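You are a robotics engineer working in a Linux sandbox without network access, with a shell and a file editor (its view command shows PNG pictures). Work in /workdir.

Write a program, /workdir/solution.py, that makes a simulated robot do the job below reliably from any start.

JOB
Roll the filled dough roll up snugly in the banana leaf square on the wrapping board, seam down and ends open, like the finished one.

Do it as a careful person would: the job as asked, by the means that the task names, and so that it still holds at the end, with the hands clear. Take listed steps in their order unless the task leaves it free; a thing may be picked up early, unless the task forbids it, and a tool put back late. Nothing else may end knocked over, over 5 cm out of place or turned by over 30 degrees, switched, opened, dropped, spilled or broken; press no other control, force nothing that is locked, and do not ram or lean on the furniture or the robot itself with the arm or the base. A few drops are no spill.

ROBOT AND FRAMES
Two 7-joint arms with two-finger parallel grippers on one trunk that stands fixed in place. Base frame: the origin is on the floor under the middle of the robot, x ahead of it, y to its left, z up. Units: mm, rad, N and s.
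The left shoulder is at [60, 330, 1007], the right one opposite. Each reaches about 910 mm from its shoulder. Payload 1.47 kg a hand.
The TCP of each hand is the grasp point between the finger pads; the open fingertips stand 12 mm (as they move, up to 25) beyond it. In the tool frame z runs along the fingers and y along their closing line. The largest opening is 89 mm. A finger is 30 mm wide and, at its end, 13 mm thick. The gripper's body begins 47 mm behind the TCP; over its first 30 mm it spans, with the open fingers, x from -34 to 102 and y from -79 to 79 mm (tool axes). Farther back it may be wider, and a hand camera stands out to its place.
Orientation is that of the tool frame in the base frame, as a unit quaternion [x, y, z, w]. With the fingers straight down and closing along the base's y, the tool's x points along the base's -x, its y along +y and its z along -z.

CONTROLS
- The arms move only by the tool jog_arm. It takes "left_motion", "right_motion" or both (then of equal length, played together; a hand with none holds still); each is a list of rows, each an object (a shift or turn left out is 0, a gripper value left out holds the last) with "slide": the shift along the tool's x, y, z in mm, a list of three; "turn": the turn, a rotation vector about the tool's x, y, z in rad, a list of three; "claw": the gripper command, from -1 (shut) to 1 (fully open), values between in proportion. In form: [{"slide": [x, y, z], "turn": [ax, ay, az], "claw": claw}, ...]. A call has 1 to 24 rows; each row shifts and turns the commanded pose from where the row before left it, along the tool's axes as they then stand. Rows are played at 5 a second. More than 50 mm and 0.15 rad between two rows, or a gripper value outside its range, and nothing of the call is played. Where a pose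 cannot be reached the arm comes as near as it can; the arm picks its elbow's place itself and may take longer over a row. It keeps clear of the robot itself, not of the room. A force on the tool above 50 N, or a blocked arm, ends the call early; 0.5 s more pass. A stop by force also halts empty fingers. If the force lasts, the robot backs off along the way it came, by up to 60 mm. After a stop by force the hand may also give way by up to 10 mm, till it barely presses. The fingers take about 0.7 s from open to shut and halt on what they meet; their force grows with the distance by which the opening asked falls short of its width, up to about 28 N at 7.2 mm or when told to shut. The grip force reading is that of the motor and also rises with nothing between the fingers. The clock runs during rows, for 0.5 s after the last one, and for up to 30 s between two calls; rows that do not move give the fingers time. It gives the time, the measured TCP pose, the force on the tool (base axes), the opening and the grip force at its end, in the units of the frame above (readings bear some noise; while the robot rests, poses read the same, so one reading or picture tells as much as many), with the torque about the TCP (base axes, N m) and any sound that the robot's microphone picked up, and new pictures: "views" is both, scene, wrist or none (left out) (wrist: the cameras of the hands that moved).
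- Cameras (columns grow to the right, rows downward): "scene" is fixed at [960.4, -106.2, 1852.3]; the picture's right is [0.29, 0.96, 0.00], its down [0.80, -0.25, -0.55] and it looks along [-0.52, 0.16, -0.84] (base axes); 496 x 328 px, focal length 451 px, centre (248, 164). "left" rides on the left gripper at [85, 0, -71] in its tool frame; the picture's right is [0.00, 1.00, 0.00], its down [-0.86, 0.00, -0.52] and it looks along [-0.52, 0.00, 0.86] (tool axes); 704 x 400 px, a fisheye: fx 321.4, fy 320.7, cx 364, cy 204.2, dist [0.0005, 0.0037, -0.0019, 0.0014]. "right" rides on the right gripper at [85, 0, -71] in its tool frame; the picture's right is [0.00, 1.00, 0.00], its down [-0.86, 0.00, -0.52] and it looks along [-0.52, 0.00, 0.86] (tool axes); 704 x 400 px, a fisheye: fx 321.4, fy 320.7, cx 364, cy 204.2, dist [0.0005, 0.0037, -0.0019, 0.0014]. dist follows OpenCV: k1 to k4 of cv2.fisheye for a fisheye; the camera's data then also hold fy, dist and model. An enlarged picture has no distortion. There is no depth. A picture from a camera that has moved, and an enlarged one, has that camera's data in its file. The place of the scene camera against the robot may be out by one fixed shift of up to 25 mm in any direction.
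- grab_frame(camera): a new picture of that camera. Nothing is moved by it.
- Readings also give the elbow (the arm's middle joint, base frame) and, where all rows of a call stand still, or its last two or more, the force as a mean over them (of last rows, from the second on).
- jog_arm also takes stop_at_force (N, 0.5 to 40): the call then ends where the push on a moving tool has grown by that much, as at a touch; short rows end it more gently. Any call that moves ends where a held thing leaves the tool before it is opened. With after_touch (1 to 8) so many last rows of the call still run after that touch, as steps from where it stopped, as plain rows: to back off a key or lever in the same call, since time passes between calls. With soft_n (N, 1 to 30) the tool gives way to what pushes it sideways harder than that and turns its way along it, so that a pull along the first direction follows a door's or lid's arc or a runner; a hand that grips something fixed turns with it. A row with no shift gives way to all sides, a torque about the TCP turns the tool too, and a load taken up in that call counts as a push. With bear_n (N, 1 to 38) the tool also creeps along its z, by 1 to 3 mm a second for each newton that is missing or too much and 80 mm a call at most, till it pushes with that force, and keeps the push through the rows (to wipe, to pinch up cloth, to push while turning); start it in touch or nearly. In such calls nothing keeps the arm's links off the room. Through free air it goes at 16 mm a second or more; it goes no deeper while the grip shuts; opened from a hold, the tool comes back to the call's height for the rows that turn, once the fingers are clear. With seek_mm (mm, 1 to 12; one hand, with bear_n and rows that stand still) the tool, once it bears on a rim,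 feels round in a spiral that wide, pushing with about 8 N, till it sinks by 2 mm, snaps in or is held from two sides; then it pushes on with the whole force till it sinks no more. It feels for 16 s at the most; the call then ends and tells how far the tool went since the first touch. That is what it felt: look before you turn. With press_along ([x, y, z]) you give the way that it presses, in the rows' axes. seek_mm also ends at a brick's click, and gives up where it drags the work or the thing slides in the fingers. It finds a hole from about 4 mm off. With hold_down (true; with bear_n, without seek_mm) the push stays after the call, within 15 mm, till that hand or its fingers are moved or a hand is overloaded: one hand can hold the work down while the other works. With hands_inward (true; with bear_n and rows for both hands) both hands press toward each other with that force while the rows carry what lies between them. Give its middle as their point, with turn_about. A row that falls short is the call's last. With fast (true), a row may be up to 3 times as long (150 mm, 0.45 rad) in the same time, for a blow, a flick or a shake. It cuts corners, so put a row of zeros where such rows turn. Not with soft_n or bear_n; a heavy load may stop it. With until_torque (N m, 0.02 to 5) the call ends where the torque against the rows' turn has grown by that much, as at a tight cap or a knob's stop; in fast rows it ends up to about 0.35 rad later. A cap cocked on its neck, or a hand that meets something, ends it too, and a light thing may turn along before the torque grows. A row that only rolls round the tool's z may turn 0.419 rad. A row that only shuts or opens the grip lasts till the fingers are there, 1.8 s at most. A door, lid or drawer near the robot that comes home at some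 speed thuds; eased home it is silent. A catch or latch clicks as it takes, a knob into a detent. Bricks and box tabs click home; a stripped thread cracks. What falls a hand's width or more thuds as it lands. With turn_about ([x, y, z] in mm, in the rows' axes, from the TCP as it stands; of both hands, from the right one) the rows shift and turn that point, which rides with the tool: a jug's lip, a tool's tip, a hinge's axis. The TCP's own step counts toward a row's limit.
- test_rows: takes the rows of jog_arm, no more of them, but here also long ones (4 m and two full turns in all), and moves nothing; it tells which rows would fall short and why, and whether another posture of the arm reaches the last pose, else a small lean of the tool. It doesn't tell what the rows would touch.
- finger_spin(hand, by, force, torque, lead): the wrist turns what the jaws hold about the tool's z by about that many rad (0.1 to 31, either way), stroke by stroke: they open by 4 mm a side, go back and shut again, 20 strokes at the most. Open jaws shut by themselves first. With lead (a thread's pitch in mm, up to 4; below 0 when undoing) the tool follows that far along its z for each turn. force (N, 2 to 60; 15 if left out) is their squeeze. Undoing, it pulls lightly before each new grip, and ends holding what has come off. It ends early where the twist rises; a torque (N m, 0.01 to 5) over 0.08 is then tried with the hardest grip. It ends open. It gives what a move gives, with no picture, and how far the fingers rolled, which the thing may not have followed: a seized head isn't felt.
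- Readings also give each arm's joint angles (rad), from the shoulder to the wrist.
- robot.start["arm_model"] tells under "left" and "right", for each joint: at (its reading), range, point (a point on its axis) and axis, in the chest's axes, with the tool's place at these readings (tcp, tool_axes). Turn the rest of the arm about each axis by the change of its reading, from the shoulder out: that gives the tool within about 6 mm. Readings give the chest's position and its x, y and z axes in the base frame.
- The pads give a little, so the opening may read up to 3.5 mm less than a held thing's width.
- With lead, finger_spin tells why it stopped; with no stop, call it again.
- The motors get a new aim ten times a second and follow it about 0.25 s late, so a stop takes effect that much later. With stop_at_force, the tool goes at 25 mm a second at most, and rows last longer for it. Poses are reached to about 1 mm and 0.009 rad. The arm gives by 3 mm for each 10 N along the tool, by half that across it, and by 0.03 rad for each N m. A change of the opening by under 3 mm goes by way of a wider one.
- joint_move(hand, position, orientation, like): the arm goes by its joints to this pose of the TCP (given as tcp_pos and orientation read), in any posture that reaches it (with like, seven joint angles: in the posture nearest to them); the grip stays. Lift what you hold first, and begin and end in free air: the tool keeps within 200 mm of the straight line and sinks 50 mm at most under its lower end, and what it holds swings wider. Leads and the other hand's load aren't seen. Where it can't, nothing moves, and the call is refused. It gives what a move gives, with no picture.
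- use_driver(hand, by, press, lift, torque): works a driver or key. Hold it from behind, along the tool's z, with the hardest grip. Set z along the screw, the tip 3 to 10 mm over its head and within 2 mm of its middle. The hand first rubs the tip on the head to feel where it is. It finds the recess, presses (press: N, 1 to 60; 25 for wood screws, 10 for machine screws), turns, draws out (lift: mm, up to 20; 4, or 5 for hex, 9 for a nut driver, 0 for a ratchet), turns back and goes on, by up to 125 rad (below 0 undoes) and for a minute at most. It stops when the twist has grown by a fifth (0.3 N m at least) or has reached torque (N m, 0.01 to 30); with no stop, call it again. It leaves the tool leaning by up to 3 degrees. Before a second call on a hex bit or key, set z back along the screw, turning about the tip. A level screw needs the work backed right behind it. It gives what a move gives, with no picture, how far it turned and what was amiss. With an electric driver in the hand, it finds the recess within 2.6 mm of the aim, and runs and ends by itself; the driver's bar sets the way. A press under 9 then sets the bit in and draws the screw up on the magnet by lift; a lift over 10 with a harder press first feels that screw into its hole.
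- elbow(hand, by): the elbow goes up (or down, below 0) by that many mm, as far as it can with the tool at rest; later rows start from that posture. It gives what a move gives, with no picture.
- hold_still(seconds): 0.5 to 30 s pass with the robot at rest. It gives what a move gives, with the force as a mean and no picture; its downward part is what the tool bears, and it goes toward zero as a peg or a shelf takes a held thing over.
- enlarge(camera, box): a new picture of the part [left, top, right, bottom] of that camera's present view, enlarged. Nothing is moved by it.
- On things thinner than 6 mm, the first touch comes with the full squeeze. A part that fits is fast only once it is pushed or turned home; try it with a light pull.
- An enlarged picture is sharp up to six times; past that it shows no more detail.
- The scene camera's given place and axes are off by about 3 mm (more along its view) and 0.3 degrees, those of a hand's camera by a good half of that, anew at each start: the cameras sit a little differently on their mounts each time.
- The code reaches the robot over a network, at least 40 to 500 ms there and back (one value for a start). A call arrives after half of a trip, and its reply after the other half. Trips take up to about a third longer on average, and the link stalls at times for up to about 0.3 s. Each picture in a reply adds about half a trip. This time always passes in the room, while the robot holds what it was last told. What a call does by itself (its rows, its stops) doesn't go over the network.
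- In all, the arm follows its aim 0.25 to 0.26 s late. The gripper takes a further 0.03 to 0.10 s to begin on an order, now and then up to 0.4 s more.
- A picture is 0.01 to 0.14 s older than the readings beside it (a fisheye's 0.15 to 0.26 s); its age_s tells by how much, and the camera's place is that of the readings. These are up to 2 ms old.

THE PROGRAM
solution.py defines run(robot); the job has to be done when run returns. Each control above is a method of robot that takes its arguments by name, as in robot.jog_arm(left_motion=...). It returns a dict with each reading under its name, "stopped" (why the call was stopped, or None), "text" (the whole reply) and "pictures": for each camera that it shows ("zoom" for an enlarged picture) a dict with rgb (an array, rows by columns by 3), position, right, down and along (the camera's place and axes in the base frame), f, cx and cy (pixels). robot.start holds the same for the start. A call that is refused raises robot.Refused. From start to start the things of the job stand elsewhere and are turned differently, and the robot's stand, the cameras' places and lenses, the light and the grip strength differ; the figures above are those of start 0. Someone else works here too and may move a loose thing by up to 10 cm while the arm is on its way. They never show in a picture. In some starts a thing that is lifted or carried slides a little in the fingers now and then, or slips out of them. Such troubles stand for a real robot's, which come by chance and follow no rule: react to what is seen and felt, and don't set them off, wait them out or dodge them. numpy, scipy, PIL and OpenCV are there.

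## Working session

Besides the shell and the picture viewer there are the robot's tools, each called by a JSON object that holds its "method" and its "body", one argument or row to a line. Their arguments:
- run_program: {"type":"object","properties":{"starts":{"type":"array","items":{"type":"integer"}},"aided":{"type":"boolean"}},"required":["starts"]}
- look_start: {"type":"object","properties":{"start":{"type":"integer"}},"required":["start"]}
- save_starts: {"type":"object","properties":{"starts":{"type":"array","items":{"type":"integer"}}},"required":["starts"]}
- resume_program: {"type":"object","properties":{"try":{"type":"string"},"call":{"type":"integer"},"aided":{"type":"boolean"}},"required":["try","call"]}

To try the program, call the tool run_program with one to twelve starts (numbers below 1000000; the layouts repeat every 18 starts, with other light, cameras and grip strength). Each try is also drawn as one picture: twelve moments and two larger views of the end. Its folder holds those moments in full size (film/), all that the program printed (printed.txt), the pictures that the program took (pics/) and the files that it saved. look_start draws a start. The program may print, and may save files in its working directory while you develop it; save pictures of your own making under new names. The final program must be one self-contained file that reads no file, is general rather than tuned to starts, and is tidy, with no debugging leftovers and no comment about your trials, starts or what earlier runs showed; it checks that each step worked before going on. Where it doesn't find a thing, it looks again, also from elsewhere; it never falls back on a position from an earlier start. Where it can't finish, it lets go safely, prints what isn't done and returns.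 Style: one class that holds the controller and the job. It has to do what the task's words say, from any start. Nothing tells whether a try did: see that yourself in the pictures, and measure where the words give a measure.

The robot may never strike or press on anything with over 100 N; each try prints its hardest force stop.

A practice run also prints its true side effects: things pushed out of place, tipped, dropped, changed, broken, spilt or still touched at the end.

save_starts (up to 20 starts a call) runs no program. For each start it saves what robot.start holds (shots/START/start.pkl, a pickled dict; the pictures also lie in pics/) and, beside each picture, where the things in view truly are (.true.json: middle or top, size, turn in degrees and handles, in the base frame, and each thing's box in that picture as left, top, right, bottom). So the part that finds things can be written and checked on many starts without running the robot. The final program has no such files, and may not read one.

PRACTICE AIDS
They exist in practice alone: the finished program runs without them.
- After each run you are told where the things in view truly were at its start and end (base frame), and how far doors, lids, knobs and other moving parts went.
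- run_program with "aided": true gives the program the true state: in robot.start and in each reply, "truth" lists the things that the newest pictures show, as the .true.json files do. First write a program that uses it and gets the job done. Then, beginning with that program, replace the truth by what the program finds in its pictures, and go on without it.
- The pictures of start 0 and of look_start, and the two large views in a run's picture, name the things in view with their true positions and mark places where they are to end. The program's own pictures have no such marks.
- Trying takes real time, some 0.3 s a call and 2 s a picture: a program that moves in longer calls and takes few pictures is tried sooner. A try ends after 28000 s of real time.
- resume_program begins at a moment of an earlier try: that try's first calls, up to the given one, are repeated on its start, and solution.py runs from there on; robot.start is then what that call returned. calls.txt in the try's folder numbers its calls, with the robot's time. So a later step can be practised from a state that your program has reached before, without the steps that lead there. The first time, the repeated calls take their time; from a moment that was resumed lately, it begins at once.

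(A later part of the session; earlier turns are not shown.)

```bash
cd /workdir; ls; wc -l src/*.py; cat build.sh
```

```text
__pycache__
all_scene.png
bl.py
build.sh
col.py
col2.py
e1.py
e10.py
e11.py
e12.py
e13.py
e14.py
e15.py
e16.py
e17.py
e18.py
e19.py
e2.py
e20.py
e21.py
e22.py
e23.py
e3.py
e4.py
e5.py
e6.py
e7.py
e8.py
e9.py
exp.sh
fb.py
fl.py
fl2.py
kin.py
kk.py
km.py
ld.py
lib.py
m.png
m1.png
mont.py
ov.py
pics
post.py
pp.py
pv.py
reach.py
res.py
runs
rv.py
shots
sk.py
sm.py
sm2.py
solution.py
sq.py
src
st.py
start0
strip.py
t1.py
t2.py
t3.py
tg.py
tw.py
vt1.py
vt2.py
vt3.py
vt4.py
vt5.py
vt6.pkl
vt6.py
vt7.py
vt8.py
xp
  155 src/a2_pictures.py
   83 src/a_head.py
  161 src/b_motion.py
  151 src/c_vision.py
  420 src/d_job.py
    9 src/v_test.py
   79 src/x_aided.py
   96 src/x_dev.py
   21 src/x_exp.py
    6 src/x_res.py
    1 src/x_var.py
 1182 total
#!/bin/bash
cd /workdir; cat src/a_head.py src/a2_pictures.py src/b_motion.py src/c_vision.py src/d_job.py > solution.py
[ -n "$1" ] && cat src/x_dev.py src/x_var.py >> solution.py
[ "$1" = exp -o "$1" = res ] && cat src/x_exp.py >> solution.py
[ "$1" = res ] && cat src/x_res.py >> solution.py
python3 -c "import solution"
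```

```bash
cd /workdir; cat src/a_head.py src/a2_pictures.py src/b_motion.py
```

```text
"""Rolls the filled dough roll up in the banana leaf square, seam down and ends open.

The work is described in the board's frame: u runs from the board's near edge away from
the robot, v along that edge to the left, z up from the board's top.

1. The dough is laid across the leaf, and the leaf is slid till it overhangs the near edge.
2. The short flap is scooped up and held against the dough, and both are turned half round.
3. The short flap is laid over the dough; the left hand keeps it down.
4. The long flap is scooped up, rolled over the short one and drawn tight.
5. The roll is lifted a little and set down on the free end, which its weight then holds.
"""
import cv2
import numpy as np
from scipy import ndimage, optimize
from scipy.spatial.transform import Rotation

UP = np.array([0.0, 0.0, 1.0])
COUNTER_Z, SAUCER_Z, RIM_Z, BOARD_Z = 800.0, 804.5, 815.0, 818.0
BOARD_SIZE = (190.0, 260.0)
LEAF_SIZE = (150.0, 115.0)
LEAF_RIM = 1.2         # the leaf's brown rim, which lies outside its green
DOUGH_SIZE = (26.0, 72.0)
DOUGH_MIDDLE = 8.5     # height of the dough's middle over what it lies on
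SHORT_FLAP = 57.0      # leaf between its near edge and the middle of the dough
OVERHANG = 20.0        # leaf beyond the board's edge, for a finger to get under
SEAM_U = 53.0          # where the finished roll is set down
ASIDE = -8.0           # the right hand works this far off the middle, to leave the left room
GRIP_ASIDE = -4.0      # the same while it grips the roll
GRIP = 22.0            # the opening that holds the dough without crushing it
END_GRIP = 68.0        # the same for a hold by its ends
NEAR, MIDDLE, FAR = -1, 0, 1
OUT_OF_REACH = "out of reach"
ROOM_TINT = np.array([1.09, 1.02, 0.89])   # the mean colour that pictures are balanced to
AHEAD = np.array([550.0, 0.0, BOARD_Z])
RIGHT_SHOULDER = np.array([60.0, -330.0, 1007.0])
ARM_REACH = 750.0
LOOKOUTS = ((450, -100, 1100), (400, 120, 1100), (480, -300, 1100))
LEFT_REST = np.array([330.0, 520.0, 1150.0])
LEFT_WAYS = ((130, 100), (170, 140), (220, 200), (280, 160), (150, 220))
HOVER_WAYS = ((0, 190), (70, 190), (140, 190), (140, 260))
WRIST_WAYS = ((-35, 0, 90), (-35, 0, 130), (-35, -60, 130), (-70, -60, 130), (0, -100, 170))
LEFT_POSTURE = (0.2, 0.2, 0.25, 2.5, -0.5, -0.7, -1.4)
RIGHT_POSTURE = (0.5, 0.0, 0.0, 1.9, 0.0, 1.4, -1.5)
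WRIST_OVER = (1.0, -0.3, 0.0, 2.9, 1.6, -0.9, 0.9)


class Setback(Exception):
    """A step did not come out as it should."""


def unit(vector):
    return np.asarray(vector, float) / np.linalg.norm(vector)


def heading(angle):
    return np.array([np.cos(angle), np.sin(angle), 0.0])


def wrap(angle, period=2 * np.pi):
    return (angle + period / 2) % period - period / 2


def nearest(angle, to):
    """Of the two headings of a line, the one nearer to the heading `to`."""
    return to + wrap(angle - to, np.pi)


def at_height(point, z):
    return np.array([point[0], point[1], z])


def tool_axes(along, closing):
    """Orientation with the fingers pointing `along` and closing on the line `closing`."""
    z = unit(along)
    y = unit(closing - z * (closing @ z))
    return np.column_stack([np.cross(y, z), y, z])


def tip_reach(width):
    """How far the fingertips stand beyond the TCP at this opening."""
    return np.sqrt(55.0 ** 2 - (width / 2 - 9.0) ** 2) - 29.0


def white_balance(picture):
    """The gains that take a camera's colour cast out."""
    colours = picture["rgb"].reshape(-1, 3)
    mean = colours[is_shown(colours) & (colours.max(1) < 250)].mean(0)
    return ROOM_TINT * mean.mean() / mean


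def colours_at(picture, points):
    """The colours that a hand's camera shows at a grid of points; black where it shows none."""
    rays = points - picture["position"]
    right, down, along = (rays @ picture[axis] for axis in ("right", "down", "along"))
    off_axis = np.hypot(right, down) + 1e-9
    angle = np.arctan2(off_axis, along)
    scale = angle * np.polyval([*picture["dist"][::-1], 1], angle ** 2) / off_axis
    columns = picture["cx"] + picture["f"] * scale * right
    rows = picture["cy"] + picture["fy"] * scale * down
    return cv2.remap(np.ascontiguousarray(picture["rgb"]), columns.astype("f4"), rows.astype("f4"),
                     cv2.INTER_LINEAR).astype("f4")


def grid(centre, angle, along, across):
    """Level grid of points: its rows lie `along` the heading, its columns `across` it."""
    return (centre + np.multiply.outer(along, heading(angle))[:, None]
            + np.multiply.outer(across, heading(angle + np.pi / 2))[None])


def is_green(colours):
    red, green, blue = np.moveaxis(colours, -1, 0)
    return green - np.maximum(red, blue) > 0.035 * (red + green + blue + 20)


def is_wood(colours):
    red, green, blue = np.moveaxis(colours, -1, 0)
    total = red + green + blue + 20
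    return (red - green > 0.05 * total) & (red - blue > 0.125 * total) & (green > 1.2 * blue)


def is_blue(colours):
    return colours[..., 2] > 1.3 * colours[..., 0]


def is_yellow(colours):
    red, green, blue = np.moveaxis(colours, -1, 0)
    return (green > 1.5 * blue) & (green > 0.82 * red) & (green < red)


def is_shown(colours):
    """False for the black fingers and for what lies outside the picture."""
    return colours.max(-1) > 55


def greenness(colours):
    return colours[..., 1] - colours[..., 0]


def warmth(colours):
    return colours[..., 0] - colours[..., 2]


def whiteness(colours):
    """High for the white dough and for its yellow filling."""
    white = colours.min(-1) + np.minimum(warmth(colours), 0)
    return np.where(is_yellow(colours), colours[..., 1], np.maximum(white, 0.5 * colours.min(-1)))


def bareness(colours):
    """High for the dough and low for the leaf, in the light as in a shadow."""
    return -300 * greenness(colours) / (colours.sum(-1) + 20)


def box_mean(values, size, step):
    return cv2.blur(values.astype("f4"), tuple(int(side / step / 2) * 2 + 1 for side in size[::-1]))


def rim_mean(values, size, step, width=12):
    outer = np.add(size, 2 * width)
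    return ((box_mean(values, outer, step) * np.prod(outer)
             - box_mean(values, size, step) * np.prod(size)) / (np.prod(outer) - np.prod(size)))


def leaf_score(colours, step):
    """How well a leaf square on wood fits at each point; about 1 at best."""
    green, wood = is_green(colours) * 1.0, is_wood(colours) * 1.0
    inside = box_mean(green - (is_shown(colours) & (green == 0)), LEAF_SIZE, step)
    return inside * 0.6 + rim_mean(wood - green, LEAF_SIZE, step) * 0.4


def board_score(colours, step):
    wood = is_wood(colours) * 1.0
    other = is_shown(colours) & (wood == 0) & ~is_green(colours)
    return box_mean(wood - other, BOARD_SIZE, step) - rim_mean(wood, BOARD_SIZE, step)


def dough_score(colours, step):
    """By how much a patch of the dough's shape is whiter than each of its four sides.

    The stripe of filling counts too: a lamp's glare on the counter may have the same shape,
    and at the counter's edge the floor on one side may be as bright as the dough.
    """
    white = np.log(whiteness(colours) + 10)
    around = np.where(colours.any(-1), white, 6.0)
    sides, ends = box_mean(around, (6, 50), step), box_mean(around, (18, 6), step)
    beside = [np.roll(sides, round(19 / step) * way, 0) for way in (-1, 1)]
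    beyond = [np.roll(ends, round(42 / step) * way, 1) for way in (-1, 1)]
    least, next_least = np.sort(box_mean(white, (22, 62), step)
                                - np.array(beside + beyond), 0)[:2]
    yellow = is_yellow(colours)
    filling = box_mean(yellow, (10, 44), step)
    stripe = np.maximum(filling - box_mean(yellow, DOUGH_SIZE, step), 0)
    return least * (1 + filling) + 1.5 * stripe * np.clip(next_least, 0, 1)


def search(picture, score, centre, reach, step):
    """The best fit of a shape on the level of `centre`: its score, middle and heading."""
    ticks = np.arange(-reach - 150, reach + 150, step)
    within = np.hypot(*np.meshgrid(ticks, ticks)) < reach
    best = (-np.inf, centre, 0.0)
    for angle in np.radians(np.arange(-90, 90, 5)):
        points = grid(centre, angle, ticks, ticks)
        at_hand = np.linalg.norm((points - RIGHT_SHOULDER)[..., :2], axis=-1) < ARM_REACH
        scores = np.where(within & at_hand, score(colours_at(picture, points), step), -np.inf)
        peak = np.unravel_index(scores.argmax(), scores.shape)
        if scores[peak] > best[0]:
            best = (scores[peak], points[peak], angle)
    return best


def fit_edges(picture, feature, centre, angle, size, reach):
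    """Moves the sides of a level box onto the edges where `feature` falls off outward.

    Gives the box's middle, heading and size; a side that is not seen follows the one opposite.
    """
    half = np.array(size) / 2
    for reach in (reach, 3.0):
        steps = np.arange(-reach - 2, reach + 2, 0.25)
        equations, shifts = [], []
        for side in range(4):
            places = np.linspace(-0.8, 0.8, 25) * half[1 - side % 2]
            points = grid(centre, angle + side * np.pi / 2, half[side % 2] + steps, places)
            colours = colours_at(picture, points)
            fall = -ndimage.gaussian_filter1d(feature(colours), 3, axis=0, order=1)[8:-8]
            clear = (fall.max(0) > 1.2) & (colours.max(-1).min(0) > 25)
            equations += [[*np.eye(4)[side], -place] for place in places[clear]]
            shifts += list(steps[8:-8][fall.argmax(0)][clear])
        equations += [[0.1, 0, 0.1, 0, 0], [0, 0.1, 0, 0.1, 0]]
        shifts += list(0.1 * (size - 2 * half))
        equations, shifts = np.array(equations), np.array(shifts)
        *out, turn = optimize.least_squares(lambda x: equations @ x - shifts, np.zeros(5),
                                            loss="soft_l1", f_scale=0.3).x
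        centre = grid(centre, angle, [(out[0] - out[2]) / 2], [(out[1] - out[3]) / 2])[0, 0]
        half = half + np.add(out[:2], out[2:]) / 2
        angle += turn
    return centre, angle, 2 * half


class LeafRoller:
    def __init__(self, robot):
        self.robot = robot
        self.last = robot.start
        self.rest_axes = self.pose("left")[1]
        self.rest_posture = None
        self.left_at_work = False
        self.spin = np.pi / 2          # heading of the right hand's closing line, unwrapped
        self.turned = False            # right hand half a turn round, camera on its right
        self.aside = 0.0               # the v at which the right hand works
        self.grip = GRIP               # the opening with which the right hand holds
        self.camera_error = np.zeros(3)
        self.gains = white_balance(robot.start["pictures"]["right"])
        self.origin = self.yaw = None  # the board's frame
        self.leaf = None               # middle of the leaf's near edge, heading of its length
        self.dough = None              # where the dough was last seen

    # ------------------------------------------------------------------ moving

    def pose(self, hand):
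        return (np.array(self.last[hand + "_tcp_pos"], float),
                Rotation.from_quat(self.last[hand + "_orientation"]).as_matrix())

    def rows(self, hand, path, step, turn):
        """The rows that lead from the measured pose through (position, axes, opening) poses."""
        position, axes = self.pose(hand)
        rows = []
        for goal, goal_axes, width in path:
            twist = Rotation.from_matrix(axes.T @ goal_axes).as_rotvec()
            count = int(max(1, np.ceil(np.linalg.norm(goal - position) / step),
                            np.ceil(np.linalg.norm(twist) / turn)))
            for _ in range(count):
                row = {"slide": (axes.T @ (goal - position) / count).tolist(),
                       "turn": (twist / count).tolist()}
                if width is not None:
                    row["claw"] = float(np.clip(width / 44.5 - 1, -1, 1))
                rows.append(row)
                axes = axes @ Rotation.from_rotvec(twist / count).as_matrix()
            position, axes = goal, goal_axes
        return rows

    def can_reach(self, hand, path):
        reply = self.robot.test_rows(**{hand + "_motion": self.rows(hand, path, 1000.0, 3.0)})
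        return "would fall short" not in reply["text"]

    def play(self, hand, path, step=40.0, turn=0.14, wait=1, **options):
        rows = self.rows(hand, path, step, turn) + [{"slide": [0, 0, 0]}] * wait
        for first in range(0, len(rows), 24):
            self.last = self.robot.jog_arm(**{hand + "_motion": rows[first:first + 24]}, **options)
            if self.last["stopped"]:
                return self.last["stopped"]
        if np.linalg.norm(self.pose(hand)[0] - path[-1][0]) > 12:
            return OUT_OF_REACH
        return None

    def move(self, hand, path, carrying=False, **options):
        """Goes through the poses; gives the reason of a stop, if there was one.

        A flap that slides off a finger also stops the robot, as a lost load: then it goes on.
        """
        for _ in range(4):
            stopped = self.play(hand, path, **options)
            if "left the tool" not in str(stopped) or carrying and not self.holding():
                break
            gaps = [np.linalg.norm(position - self.pose(hand)[0]) for position, _, _ in path]
            path = path[np.argmin(gaps):]
        if stopped == OUT_OF_REACH:
            stopped = self.play(hand, path[-1:], **options)
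        return stopped

    def go(self, hand, path, settle=False, **options):
        """Like move, for a path that has to be played to its end."""
        stopped = self.move(hand, path, **options)
        if settle and not stopped:
            stopped = self.move(hand, path[-1:])
        if stopped:
            raise Setback("the %s hand was stopped: %s" % (hand, stopped))

    def together(self, left, right):
        """Moves both hands at once through equally many poses that lie close together."""
        self.last = self.robot.jog_arm(left_motion=self.rows("left", left, 40.0, 0.14),
                                       right_motion=self.rows("right", right, 40.0, 0.14))
        if self.last["stopped"]:
            raise Setback("the hands were stopped: %s" % self.last["stopped"])

    def swing(self, hand, goals, posture):
        """Changes the arm's posture, going by its joints to the first goal it finds a way to."""
        for position, axes, _ in goals:
            try:
                self.last = self.robot.joint_move(
                    hand=hand, position=position.tolist(), like=list(posture),
                    orientation=Rotation.from_matrix(axes).as_quat().tolist())
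            except self.robot.Refused:
                continue
            if self.last["stopped"]:
                raise Setback("the %s arm was stopped: %s" % (hand, self.last["stopped"]))
            return
        raise Setback("the %s arm found no way" % hand)

    def upright(self, tips, spin, width):
        """Right-hand path to fingers straight down, closing along the heading `spin`.

        The wrist can't turn round and round, so the way from the last heading is spelled out.
        """
        start = self.pose("right")[0]
        goal = tips + UP * tip_reach(width)
        count = int(abs(spin - self.spin) / 1.2) + 1
        path = [(start + (goal - start) * share,
                 tool_axes(-UP, heading(self.spin + (spin - self.spin) * share)), width)
                for share in np.linspace(0, 1, count + 1)[1:]]
        self.spin = spin
        return path

    # ------------------------------------------------------------------ the board's frame

    def direction(self, u, v, z):
        return u * heading(self.yaw) + v * heading(self.yaw + np.pi / 2) + z * UP

    def point(self, u, v, z):
        return self.origin + self.direction(u, v, z)

    def local(self, point):
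        offset = np.asarray(point, float) - self.origin
        return np.array([offset @ heading(self.yaw), offset @ heading(self.yaw + np.pi / 2),
                         offset[2]])

    def finger(self, side, u, z, lean, width):
        """Right-hand pose with the inner tip edge of one finger (or their middle) at u, z.

        The fingers close along u; a positive lean tilts the hand toward the robot, in degrees.
        """
        lean = np.radians(lean)
        along = self.direction(np.sin(lean), 0, -np.cos(lean))
        across = self.direction(np.cos(lean), 0, np.sin(lean))
        position = (self.point(u, self.aside, z) - side * across * width / 2
                    - along * tip_reach(width))
        return position, tool_axes(along, -across if self.turned else across), width

    def stroke(self, side, points, pace=3.0):
        """Poses that lead a fingertip slowly through (u, z, lean, opening) points."""
        points = np.array(points, float)
        path = []
        for start, goal in zip(points, points[1:]):
            du, dz, dlean, dwidth = np.abs(goal - start)
            count = int(np.ceil(max(np.hypot(du, dz), dlean / 1.5, dwidth / 2, 0.1) / pace))
            path += [self.finger(side, *(start + (goal - start) * (i + 1) / count))
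                     for i in range(count)]
        return path

    def trace(self, side, points, pace=3.0):
        """Plays a stroke piece by piece, each from the measured pose, so errors don't add up."""
        for piece in zip(points, points[1:]):
            self.go("right", self.stroke(side, piece, pace), wait=0)

    def left_finger(self, u, v, z):
        """Left-hand pose, shut and reaching in from the left, its lower tip edge at u, v, z."""
        slant = np.radians(60)
        along = self.direction(0, -np.sin(slant), -np.cos(slant))
        across = self.direction(0, -np.cos(slant), np.sin(slant))
        return self.point(u, v, z) + 7 * across - along * tip_reach(0), tool_axes(along, -across), 0
```

```bash
cd /workdir; cat src/d_job.py
```

```text
    # ------------------------------------------------------------------ laying out

    def holding(self):
        return (self.last["right_grip_width"] > self.grip + 1.0
                and self.last["right_gripper_force"] > 2.5)

    def carry(self, path, **options):
        """Moves with something in the right hand; tells whether it is still there."""
        for goal in path:
            stopped = self.move("right", [goal], carrying=True, **options)
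            if not self.holding():
                return False
            if stopped:
                raise Setback("the right hand was stopped: %s" % stopped)
        return True

    def easy_spin(self, angle):
        """Of the two headings of a closing line, the one that suits the right wrist."""
        return nearest(angle, self.yaw - np.radians(50))

    def clear_of_rim(self, centre, spin, picture):
        """Nudges a dough off the saucer's rim, where a finger has no room; tells if it had to."""
        sides = grid(centre - UP * 5, spin, [-36, 36], np.arange(-15, 16))
        blue = is_blue(colours_at(picture, sides)).mean(1) > 0.5
        if abs(centre[2] - DOUGH_MIDDLE - SAUCER_Z) > 1 or blue[0] == blue[1]:
            return False
        inward = 26 * heading(spin) * (1 if blue[1] else -1)
        self.go("right", self.upright(centre + UP * 16, spin, 44), step=20, settle=True)
        self.go("right", self.upright(centre + UP * 4, spin, 44)
                + self.upright(centre + UP * 4 + inward, spin, 44), step=4)
        self.go("right", self.upright(centre + UP * 40 + 0.8 * inward, spin, 44), step=12)
        return True

    def choose_hold(self, centre, spin, picture):
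        """Place, spin and opening of a hold that keeps the fingers off the saucer's rim."""
        def rim_below(hold):
            place, angle, grip = hold
            out = grip / 2 + np.arange(5, 25)
            fingers = grid(at_height(place, RIM_Z), angle, np.r_[-out, out], np.arange(-17, 18))
            return round(is_blue(colours_at(picture, fingers)).mean(), 2)

        if centre[2] - DOUGH_MIDDLE > COUNTER_Z + 1:
            return centre, spin, GRIP
        holds = [(centre + shift * heading(spin + np.pi / 2), spin, GRIP) for shift in (0, -12, 12)]
        holds += [(centre + shift * heading(spin), self.easy_spin(spin + np.pi / 2), END_GRIP)
                  for shift in (0, -3, 3)]
        return min(holds, key=rim_below)

    def pick_dough(self):
        centre, spin, picture = self.locate_dough()
        if self.clear_of_rim(centre, spin, picture):
            centre, spin, picture = self.locate_dough()
        centre, spin, self.grip = self.choose_hold(centre, spin, picture)
        wide = self.grip + 18
        self.go("right", self.upright(centre + UP * 40, spin, wide), wait=0)
        self.go("right", self.upright(centre + UP * 16, spin, wide), step=20, settle=True)
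        tips = centre - UP * 3
        if self.move("right", self.upright(tips, spin, wide), step=2, stop_at_force=2):
            tips[2] = self.pose("right")[0][2] - tip_reach(wide) + 1.5
        self.move("right", self.upright(tips, spin, self.grip + 8)
                  + self.upright(tips, spin, self.grip), wait=2)
        lifted = self.upright(at_height(centre, BOARD_Z + 40), spin, self.grip)
        return self.holding() and self.carry(lifted, step=15)

    def over_place(self, height, slack=0):
        """Path to the dough's place on the leaf, with the fingers opened by `slack`."""
        edge, angle = self.leaf
        spin = self.easy_spin(angle + (np.pi / 2 if self.grip == END_GRIP else 0))
        return self.upright(edge + SHORT_FLAP * heading(angle) + UP * height, spin,
                            self.grip + slack)

    def lay_dough(self):
        """Brings the dough to its place on the leaf; tells whether it got there in the hand."""
        for _ in range(3):
            before = self.leaf[0]
            if not self.carry(self.over_place(40), step=25):
                return False
            self.see_leaf(self.picture())
            if np.linalg.norm(self.leaf[0] - before) < 10:
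                break
        if not self.carry(self.over_place(16), step=10):
            return False
        self.move("right", self.over_place(8), step=3)     # pressed on the leaf, it would shift it
        self.go("right", self.over_place(8, 14), wait=2)
        self.go("right", self.over_place(45, 14), step=15)
        return True

    def fetch_dough(self):
        if not (self.pick_dough() and self.lay_dough()):
            print("The dough is not in the hand; looking for it again.")
            position, axes = self.pose("right")
            self.go("right", [(position + UP * rise, axes, self.grip + 20) for rise in (0, 50)],
                    step=20)
            self.dough = None
        self.grip = GRIP

    def slide_leaf(self, edge_u, flap):
        """Two fingertips draw the leaf square to the board, with its near edge at edge_u.

        They press beside the dough, which lies `flap` from that edge.
        """
        edge, angle = self.leaf
        least = 15 - min(edge_u, self.local(edge)[0])
        reach = next(reach for reach in (20, 40, 60, 96, 130)
                     if reach > least and abs(reach - flap) > 33)
        start = edge + reach * heading(angle)
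        goal = self.point(reach + edge_u, np.clip(self.local(edge)[1], -15, 15), 0)
        self.go("right", self.upright(start + UP * 45, angle - np.pi / 2, 60), step=30)
        self.go("right", self.upright(start + UP * 6, self.spin, 60), step=15, settle=True)
        if not self.move("right", self.upright(start - UP * 5, self.spin, 60), step=1,
                         stop_at_force=2):
            raise Setback("the fingertips did not find the board")
        goal[2] = self.pose("right")[0][2] - tip_reach(60)
        self.go("right", self.upright(goal, self.yaw - np.pi / 2, 60), step=4, turn=0.05,
                bear_n=2.5)
        self.go("right", self.upright(goal + UP * 45, self.spin, 60), step=10)
        self.leaf = (at_height(goal, BOARD_Z) - reach * heading(self.yaw), self.yaw)

    def lay_out(self):
        """Ends with the dough across the overhanging leaf; gives the dough's u."""
        for _ in range(14):
            dough = self.survey()
            edge, angle = self.leaf
            edge_u, edge_v, _ = self.local(edge)
            askew = np.degrees(abs(angle - self.yaw))
            overhangs = edge_u < -5
            slack = 1.0 if overhangs else 0.0
            flap, in_place = np.inf, False
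            if dough:
                offset = dough[0] - edge
                flap, aside = offset @ heading(angle), offset @ heading(angle + np.pi / 2)
                skew = np.degrees(wrap(dough[1] - angle, np.pi))
                in_place = (abs(flap - SHORT_FLAP) < 2 + slack and abs(aside) < 4 + slack
                            and abs(skew) < 3 + slack)
            if edge_u > 38 or abs(edge_v) > 45 or askew > 15 or overhangs and not in_place:
                self.slide_leaf(20, flap)
            elif not in_place:
                self.fetch_dough()
            elif abs(edge_u + OVERHANG) > 3 or abs(edge_v) > 30 or askew > 1.5:
                self.slide_leaf(-OVERHANG, flap)
            else:
                self.origin = self.point(0, self.local(dough[0])[1], 0)
                return self.local(dough[0])[0]
        raise Setback("the dough and the leaf could not be laid out")

    # ------------------------------------------------------------------ rolling
    # In these steps c is the u of the dough's middle.

    def scoop(self, width):
        """Puts the near finger under the overhanging flap and lifts it over the board's edge."""
        self.go("right", [self.finger(NEAR, -35, 60, 40, width),
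                          self.finger(NEAR, -33, 10, 55, width)], step=20)
        self.go("right", [self.finger(NEAR, -31, -8.5, 55, width)], step=6, settle=True)
        self.trace(NEAR, [(-31, -8.5, 55, width), (-6, -8.5, 55, width), (-4, 7, 55, width)])

    def half_turn(self, u, z):
        """Path that turns the right hand, and what it holds, round on the spot."""
        self.turned = True
        return self.upright(self.point(u, 0, z), self.yaw - np.pi, GRIP)

    def raise_short_flap(self, c):
        """Holds the short flap against the dough and turns both; gives the dough's new u."""
        self.scoop(70)
        self.trace(NEAR, [(-4, 7, 55, 70), (c - 21, 9, 55, 70), (c - 17, 6.5, 30, 60),
                          (c - 15, 5, 0, 45), (c - 13.5, 5, 0, 27), (c - 11, 5, 0, 22.5)])
        if not self.holding():
            raise Setback("the fingers missed the dough")
        goal = LEAF_SIZE[0] - SHORT_FLAP - OVERHANG
        held = (self.carry([self.finger(MIDDLE, c, 7, 0, GRIP),
                            self.finger(MIDDLE, goal - 20, 7, 0, GRIP)], step=8)
                and self.carry(self.half_turn(goal - 20, 7))
                and self.carry([self.finger(MIDDLE, goal, 7, 0, GRIP)], step=6))
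        if not held:
            raise Setback("the dough slipped from the fingers")
        self.move("right", [self.finger(MIDDLE, goal, 5, 0, GRIP)])
        return goal

    def loosen_grip(self, c):
        """Lets the dough go, the short flap leaning on the far finger; gives the dough's u."""
        self.go("right", self.stroke(FAR, [(c + 11, 5, 0, GRIP), (c + 15, 5, 0, 40),
                                           (c + 17, 6, 0, 70)]))
        return self.dough_on_leaf(c)

    def fold_short_flap(self, c):
        """Lays the short flap over the dough; tells whether the left hand keeps it there."""
        self.go("right", self.stroke(FAR, [(c + 18, 6, 0, 70), (c + 19, 17, 0, 70)]), wait=0)
        self.aside = ASIDE
        self.go("right", [self.finger(FAR, c + 19, 19, 0, 70)], step=4, wait=0)
        self.trace(FAR, [(c + 19, 19, 0, 70), (c + 13, 25, 0, 70), (c + 3, 24, 0, 70),
                         (c - 5, 22, 0, 70)])
        self.bring_left(c + 10)
        self.lower_left(c + 10, 19, 20)
        self.go("right", [self.finger(FAR, c - 4, 60, 0, 70)], step=10, wait=2)
        self.aside = 0.0
        return self.leaf_share(self.picture(), (c - 2, c + 10), (-32, 0), 22) > 0.3

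    def lower_left(self, u, v, z):
        """Lowers the left fingertips onto the leaf, to keep it down without pressing."""
        self.go("left", [self.left_finger(u, v, 45)], step=15, settle=True)
        self.go("left", [self.left_finger(u, v, z + 4)], step=5)
        self.go("left", [self.left_finger(u, v, z)], step=1.5, settle=True)

    def roll_long_flap(self, c):
        """Brings the long flap down on the short one from above, and takes the left hand out.

        Tells whether the short flap has stayed under it.
        """
        self.go("right", [self.finger(NEAR, -35, 90, 10, 80)])
        if not self.can_reach("right", [self.finger(NEAR, -33, 10, 55, 80),
                                        self.finger(NEAR, -31, -8.5, 55, 80)]):
            position, axes, _ = self.finger(NEAR, 0, 0, 40, 80)
            self.swing("right", [(position + self.direction(*way), axes, 80) for way in WRIST_WAYS],
                       WRIST_OVER)
        self.scoop(80)
        self.trace(NEAR, [(-4, 7, 55, 80), (c - 50, 9, 55, 80), (c - 43, 22, 45, 80),
                          (c - 32, 32, 35, 80), (c - 20, 36, 25, 80), (c - 11, 32, 20, 80),
                          (c - 6, 23, 18, 80)])
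        lefts = np.linspace((c + 10, 19, 20), (c + 12, 64, 21), 7)[1:]
        rights = np.linspace((c - 6, 23, 18, 80), (c - 5, 22.5, 15, 80), 7)[1:]
        self.together([self.left_finger(*left) for left in lefts],
                      [self.finger(NEAR, *right) for right in rights])
        self.go("left", [self.left_finger(c + 25, 95, 50)], step=20)
        return self.leaf_share(self.picture(), (c + 39, c + 46), (-50, -20), 20) < 0.3

    def draw_tight(self, c):
        """Strokes the long flap over the top; tells whether it lies over the dough."""
        path = []
        for share in np.linspace(0, 1, 8)[1:]:
            self.aside = ASIDE * share
            z = np.interp(share, (0, 0.7, 1), (22.5, 22, 20))
            path.append(self.finger(NEAR, c - 5 + 18 * share, z, 15, 80))
        self.aside = 0.0
        self.go("right", path, wait=2)
        picture = self.picture()
        return (self.leaf_share(picture, (0, c - 35), (-55, -20), 0) < 0.2
                and self.leaf_share(picture, (c + 15, c + 30), (-50, -20), 12) > 0.5)

    def reopen(self, c):
        """Lets both flaps spring open and puts the far finger behind the short one again.

        That flap keeps some of its bend, so its edge stands up for the finger to lift.
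        """
        self.go("left", [self.left_finger(c + 10, 130, 100)], step=20, wait=0)
        self.go("right", [self.finger(NEAR, c - 20, 45, 15, 80),
                          self.finger(NEAR, c - 60, 50, 15, 80),
                          self.finger(FAR, c + 20, 75, 0, 87)], step=8, wait=3)
        c = self.dough_on_leaf(c)
        self.go("right", [self.finger(FAR, c + 68, 60, 0, 87)], step=15, wait=0)
        self.go("right", [self.finger(FAR, c + 68, 4, 0, 87)], step=8, settle=True)
        self.trace(FAR, [(c + 68, 4, 0, 87), (c + 56, 4, 0, 75), (c + 40, 16, 0, 59),
                         (c + 25, 8, 0, 44), (c + 16, 5, 0, 33), (c + 17, 6, 0, 70)])
        return self.dough_on_leaf(c)

    def fold_flaps(self, c):
        """Folds one flap over the other, for the left hand to keep; gives the dough's u."""
        for _ in range(4):
            if self.fold_short_flap(c) and self.roll_long_flap(c) and self.draw_tight(c):
                self.go("left", [self.left_finger(c, 80, 60)], step=20, wait=0)
                return c
            print("A flap has sprung back; folding both again.")
            c = self.reopen(c)
        raise Setback("the flaps do not stay on the dough")

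    def grip_roll(self, c):
        """While the left hand keeps the top down, the right one draws the leaf round and grips.

        The fingers close leaning and then come upright, which winds the slack out of the roll.
        """
        self.aside = GRIP_ASIDE
        self.go("right", [self.finger(NEAR, c + 7, 45, 15, 80),
                          self.finger(NEAR, c - 33, 36, 22, 58)], step=10)
        self.go("right", [self.finger(NEAR, c - 33, 12, 22, 58)], step=6, settle=True)
        closed = (c - 16.5, 6, 22, 33)
        self.move("right", self.stroke(NEAR, [(c - 33, 12, 22, 58), (c - 32, 6, 22, 58),
                                              (c - 24, 6, 22, 45), closed, closed]))
        self.move("right", self.stroke(NEAR, [closed, (c - 16.5, 6, 0, 33)], pace=2))
        for widths in ((27, GRIP), (40, 40, 40, 33, 27, GRIP), (46, 46, 46, 36, 29, GRIP)):
            self.move("right", [self.finger(MIDDLE, c, 6, 0, width) for width in widths], wait=2)
            if self.holding() and self.last["right_grip_width"] > GRIP + 3:
                break      # any narrower, and the dough has tipped inside the leaf
        if not self.holding():
            raise Setback("the fingers missed the roll")
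        self.go("left", [self.left_finger(c, 30, 24), self.left_finger(c, 130, 100)], step=45,
                wait=0)

    def carry_roll(self, places, step):
        if not self.carry([self.finger(MIDDLE, u, z, 0, GRIP) for u, z in places], step=step,
                          wait=0):
            raise Setback("the roll slipped from the fingers")

    def sweep(self, places):
        """Takes the roll low over the board; where it drags, it goes on a bit higher."""
        lift = 0
        for u, z in places:
            while self.move("right", [self.finger(MIDDLE, u, z + lift, 0, GRIP)], carrying=True,
                            step=5, wait=0, stop_at_force=1.5):
                lift += 1.5
                if lift > 10:
                    raise Setback("the roll drags on the board")
                self.carry_roll([(self.local(self.pose("right")[0])[0], z + lift + 1)], 5)

    def set_on_seam(self, c):
        """The board's edge sweeps the free end under the roll, which is then set down on it."""
        self.carry_roll([(c, 45), (-50, 45), (-48, 5)], 25)
        self.carry_roll([(-29, 5), (-14, 12)], 6)
        self.sweep([(15, 9), (SEAM_U - 3, 8.5)])
        self.carry_roll([(SEAM_U, 6.5)], 5)
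        self.last = self.robot.hold_still(seconds=15)       # the leaf takes a set
        self.go("right", [self.finger(MIDDLE, SEAM_U, 6.5, 0, width) for width in (30, 46)], wait=2)
        self.go("right", [self.finger(MIDDLE, SEAM_U, 70, 0, 46)], step=12)

    def seam_holds(self):
        """Tells whether the free end has stayed under the roll."""
        near, far = self.see_roll()
        if near < SEAM_U - 34:
            raise Setback("the roll has come open")
        return far - near < 42 or far < SEAM_U + 21

    def press_flat(self):
        """Smooths down the hump that the grip has left in the top of the roll."""
        c = SEAM_U - 1.5
        self.go("right", [self.finger(MIDDLE, c, 45, 0, 6)], step=10, settle=True)
        self.move("right", [self.finger(MIDDLE, c, 20.5, 0, 6)], step=1.5, wait=0,
                  stop_at_force=1.5)
        self.last = self.robot.hold_still(seconds=25)
        self.go("right", [self.finger(MIDDLE, c, 70, 0, 6), self.finger(MIDDLE, c, 70, 0, 60)],
                step=8)
        self.last = self.robot.hold_still(seconds=5)

    def close_roll(self, c):
        """Turns the free end under, and does so again if it springs out."""
        for _ in range(3):
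            self.lower_left(c, 27, 19.5)
            self.grip_roll(c + 1)
            self.set_on_seam(c + 1)
            if self.seam_holds():
                self.press_flat()
                if self.seam_holds():
                    return
            print("The free end has sprung out; turning it under again.")
            c = SEAM_U - 2
        raise Setback("the free end does not stay under the roll")

    def bring_left(self, u):
        if not self.left_at_work:
            self.go("left", [self.pose("left") + (0,)])
            self.swing("left", [self.left_finger(u, v, z) for v, z in LEFT_WAYS], LEFT_POSTURE)
            self.left_at_work = True
        self.go("left", [self.left_finger(u, 130, 100)], step=25, wait=0)

    def rest_left(self):
        if self.left_at_work:
            u = self.local(self.pose("left")[0])[0]
            self.go("left", [self.left_finger(u, 130, 100)], step=20)
            self.swing("left", [(LEFT_REST, self.rest_axes, 0)], self.rest_posture)
            self.left_at_work = False

    # ------------------------------------------------------------------ the job

    def hover(self):
        """Brings the right arm over the leaf, in the posture that the work begins from."""
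        places = [self.leaf_middle() - back * heading(self.yaw) + UP * z for back, z in HOVER_WAYS]
        self.swing("right", [self.upright(place, self.yaw, 89)[-1] for place in places],
                   RIGHT_POSTURE)

    def get_ready(self):
        self.go("left", [(LEFT_REST, self.rest_axes, None)])
        self.rest_posture = self.last["left_joint angles"]
        self.find_leaf()
        self.hover()
        self.calibrate()

    def roll_up(self):
        c = self.lay_out()
        c = self.raise_short_flap(c)
        c = self.loosen_grip(c)
        c = self.fold_flaps(c)
        self.close_roll(c)
        self.rest_left()

    def let_go(self):
        """Puts down what the right hand holds and takes both hands clear."""
        if self.holding():
            position, axes = self.pose("right")
            u, v, z = self.local(position)
            if z > 15 + tip_reach(GRIP):
                self.move("right", [(self.point(50, 0, z), axes, GRIP)], step=15)
            position, axes = self.pose("right")
            self.move("right", [(at_height(position, BOARD_Z + 5.5 + tip_reach(GRIP)), axes, GRIP)],
                      step=3, stop_at_force=3)
        width = max(self.last["right_grip_width"], 46)
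        position, axes = self.pose("right")
        self.move("right", [(position, axes, width)], wait=3)
        self.move("right", [(position + UP * 60, axes, width)], step=8)
        self.rest_left()
        self.move("right", [(at_height(position, BOARD_Z + 170), axes, width)], step=25)

    def work(self):
        trouble = None
        for attempt in range(3):
            try:
                if attempt:
                    print("Beginning anew: %s." % trouble)
                if self.origin is None:
                    self.get_ready()
                else:
                    self.hover()
                self.roll_up()
                position, axes = self.pose("right")
                self.move("right", [(position + UP * 100, axes, None)])
                print("The roll lies closed on the board, seam down.")
                return
            except (Setback, self.robot.Refused) as setback:
                trouble = setback
                self.let_go()
        print("The dough is not rolled up in the leaf: %s." % trouble)


def run(robot):
    LeafRoller(robot).work()
```

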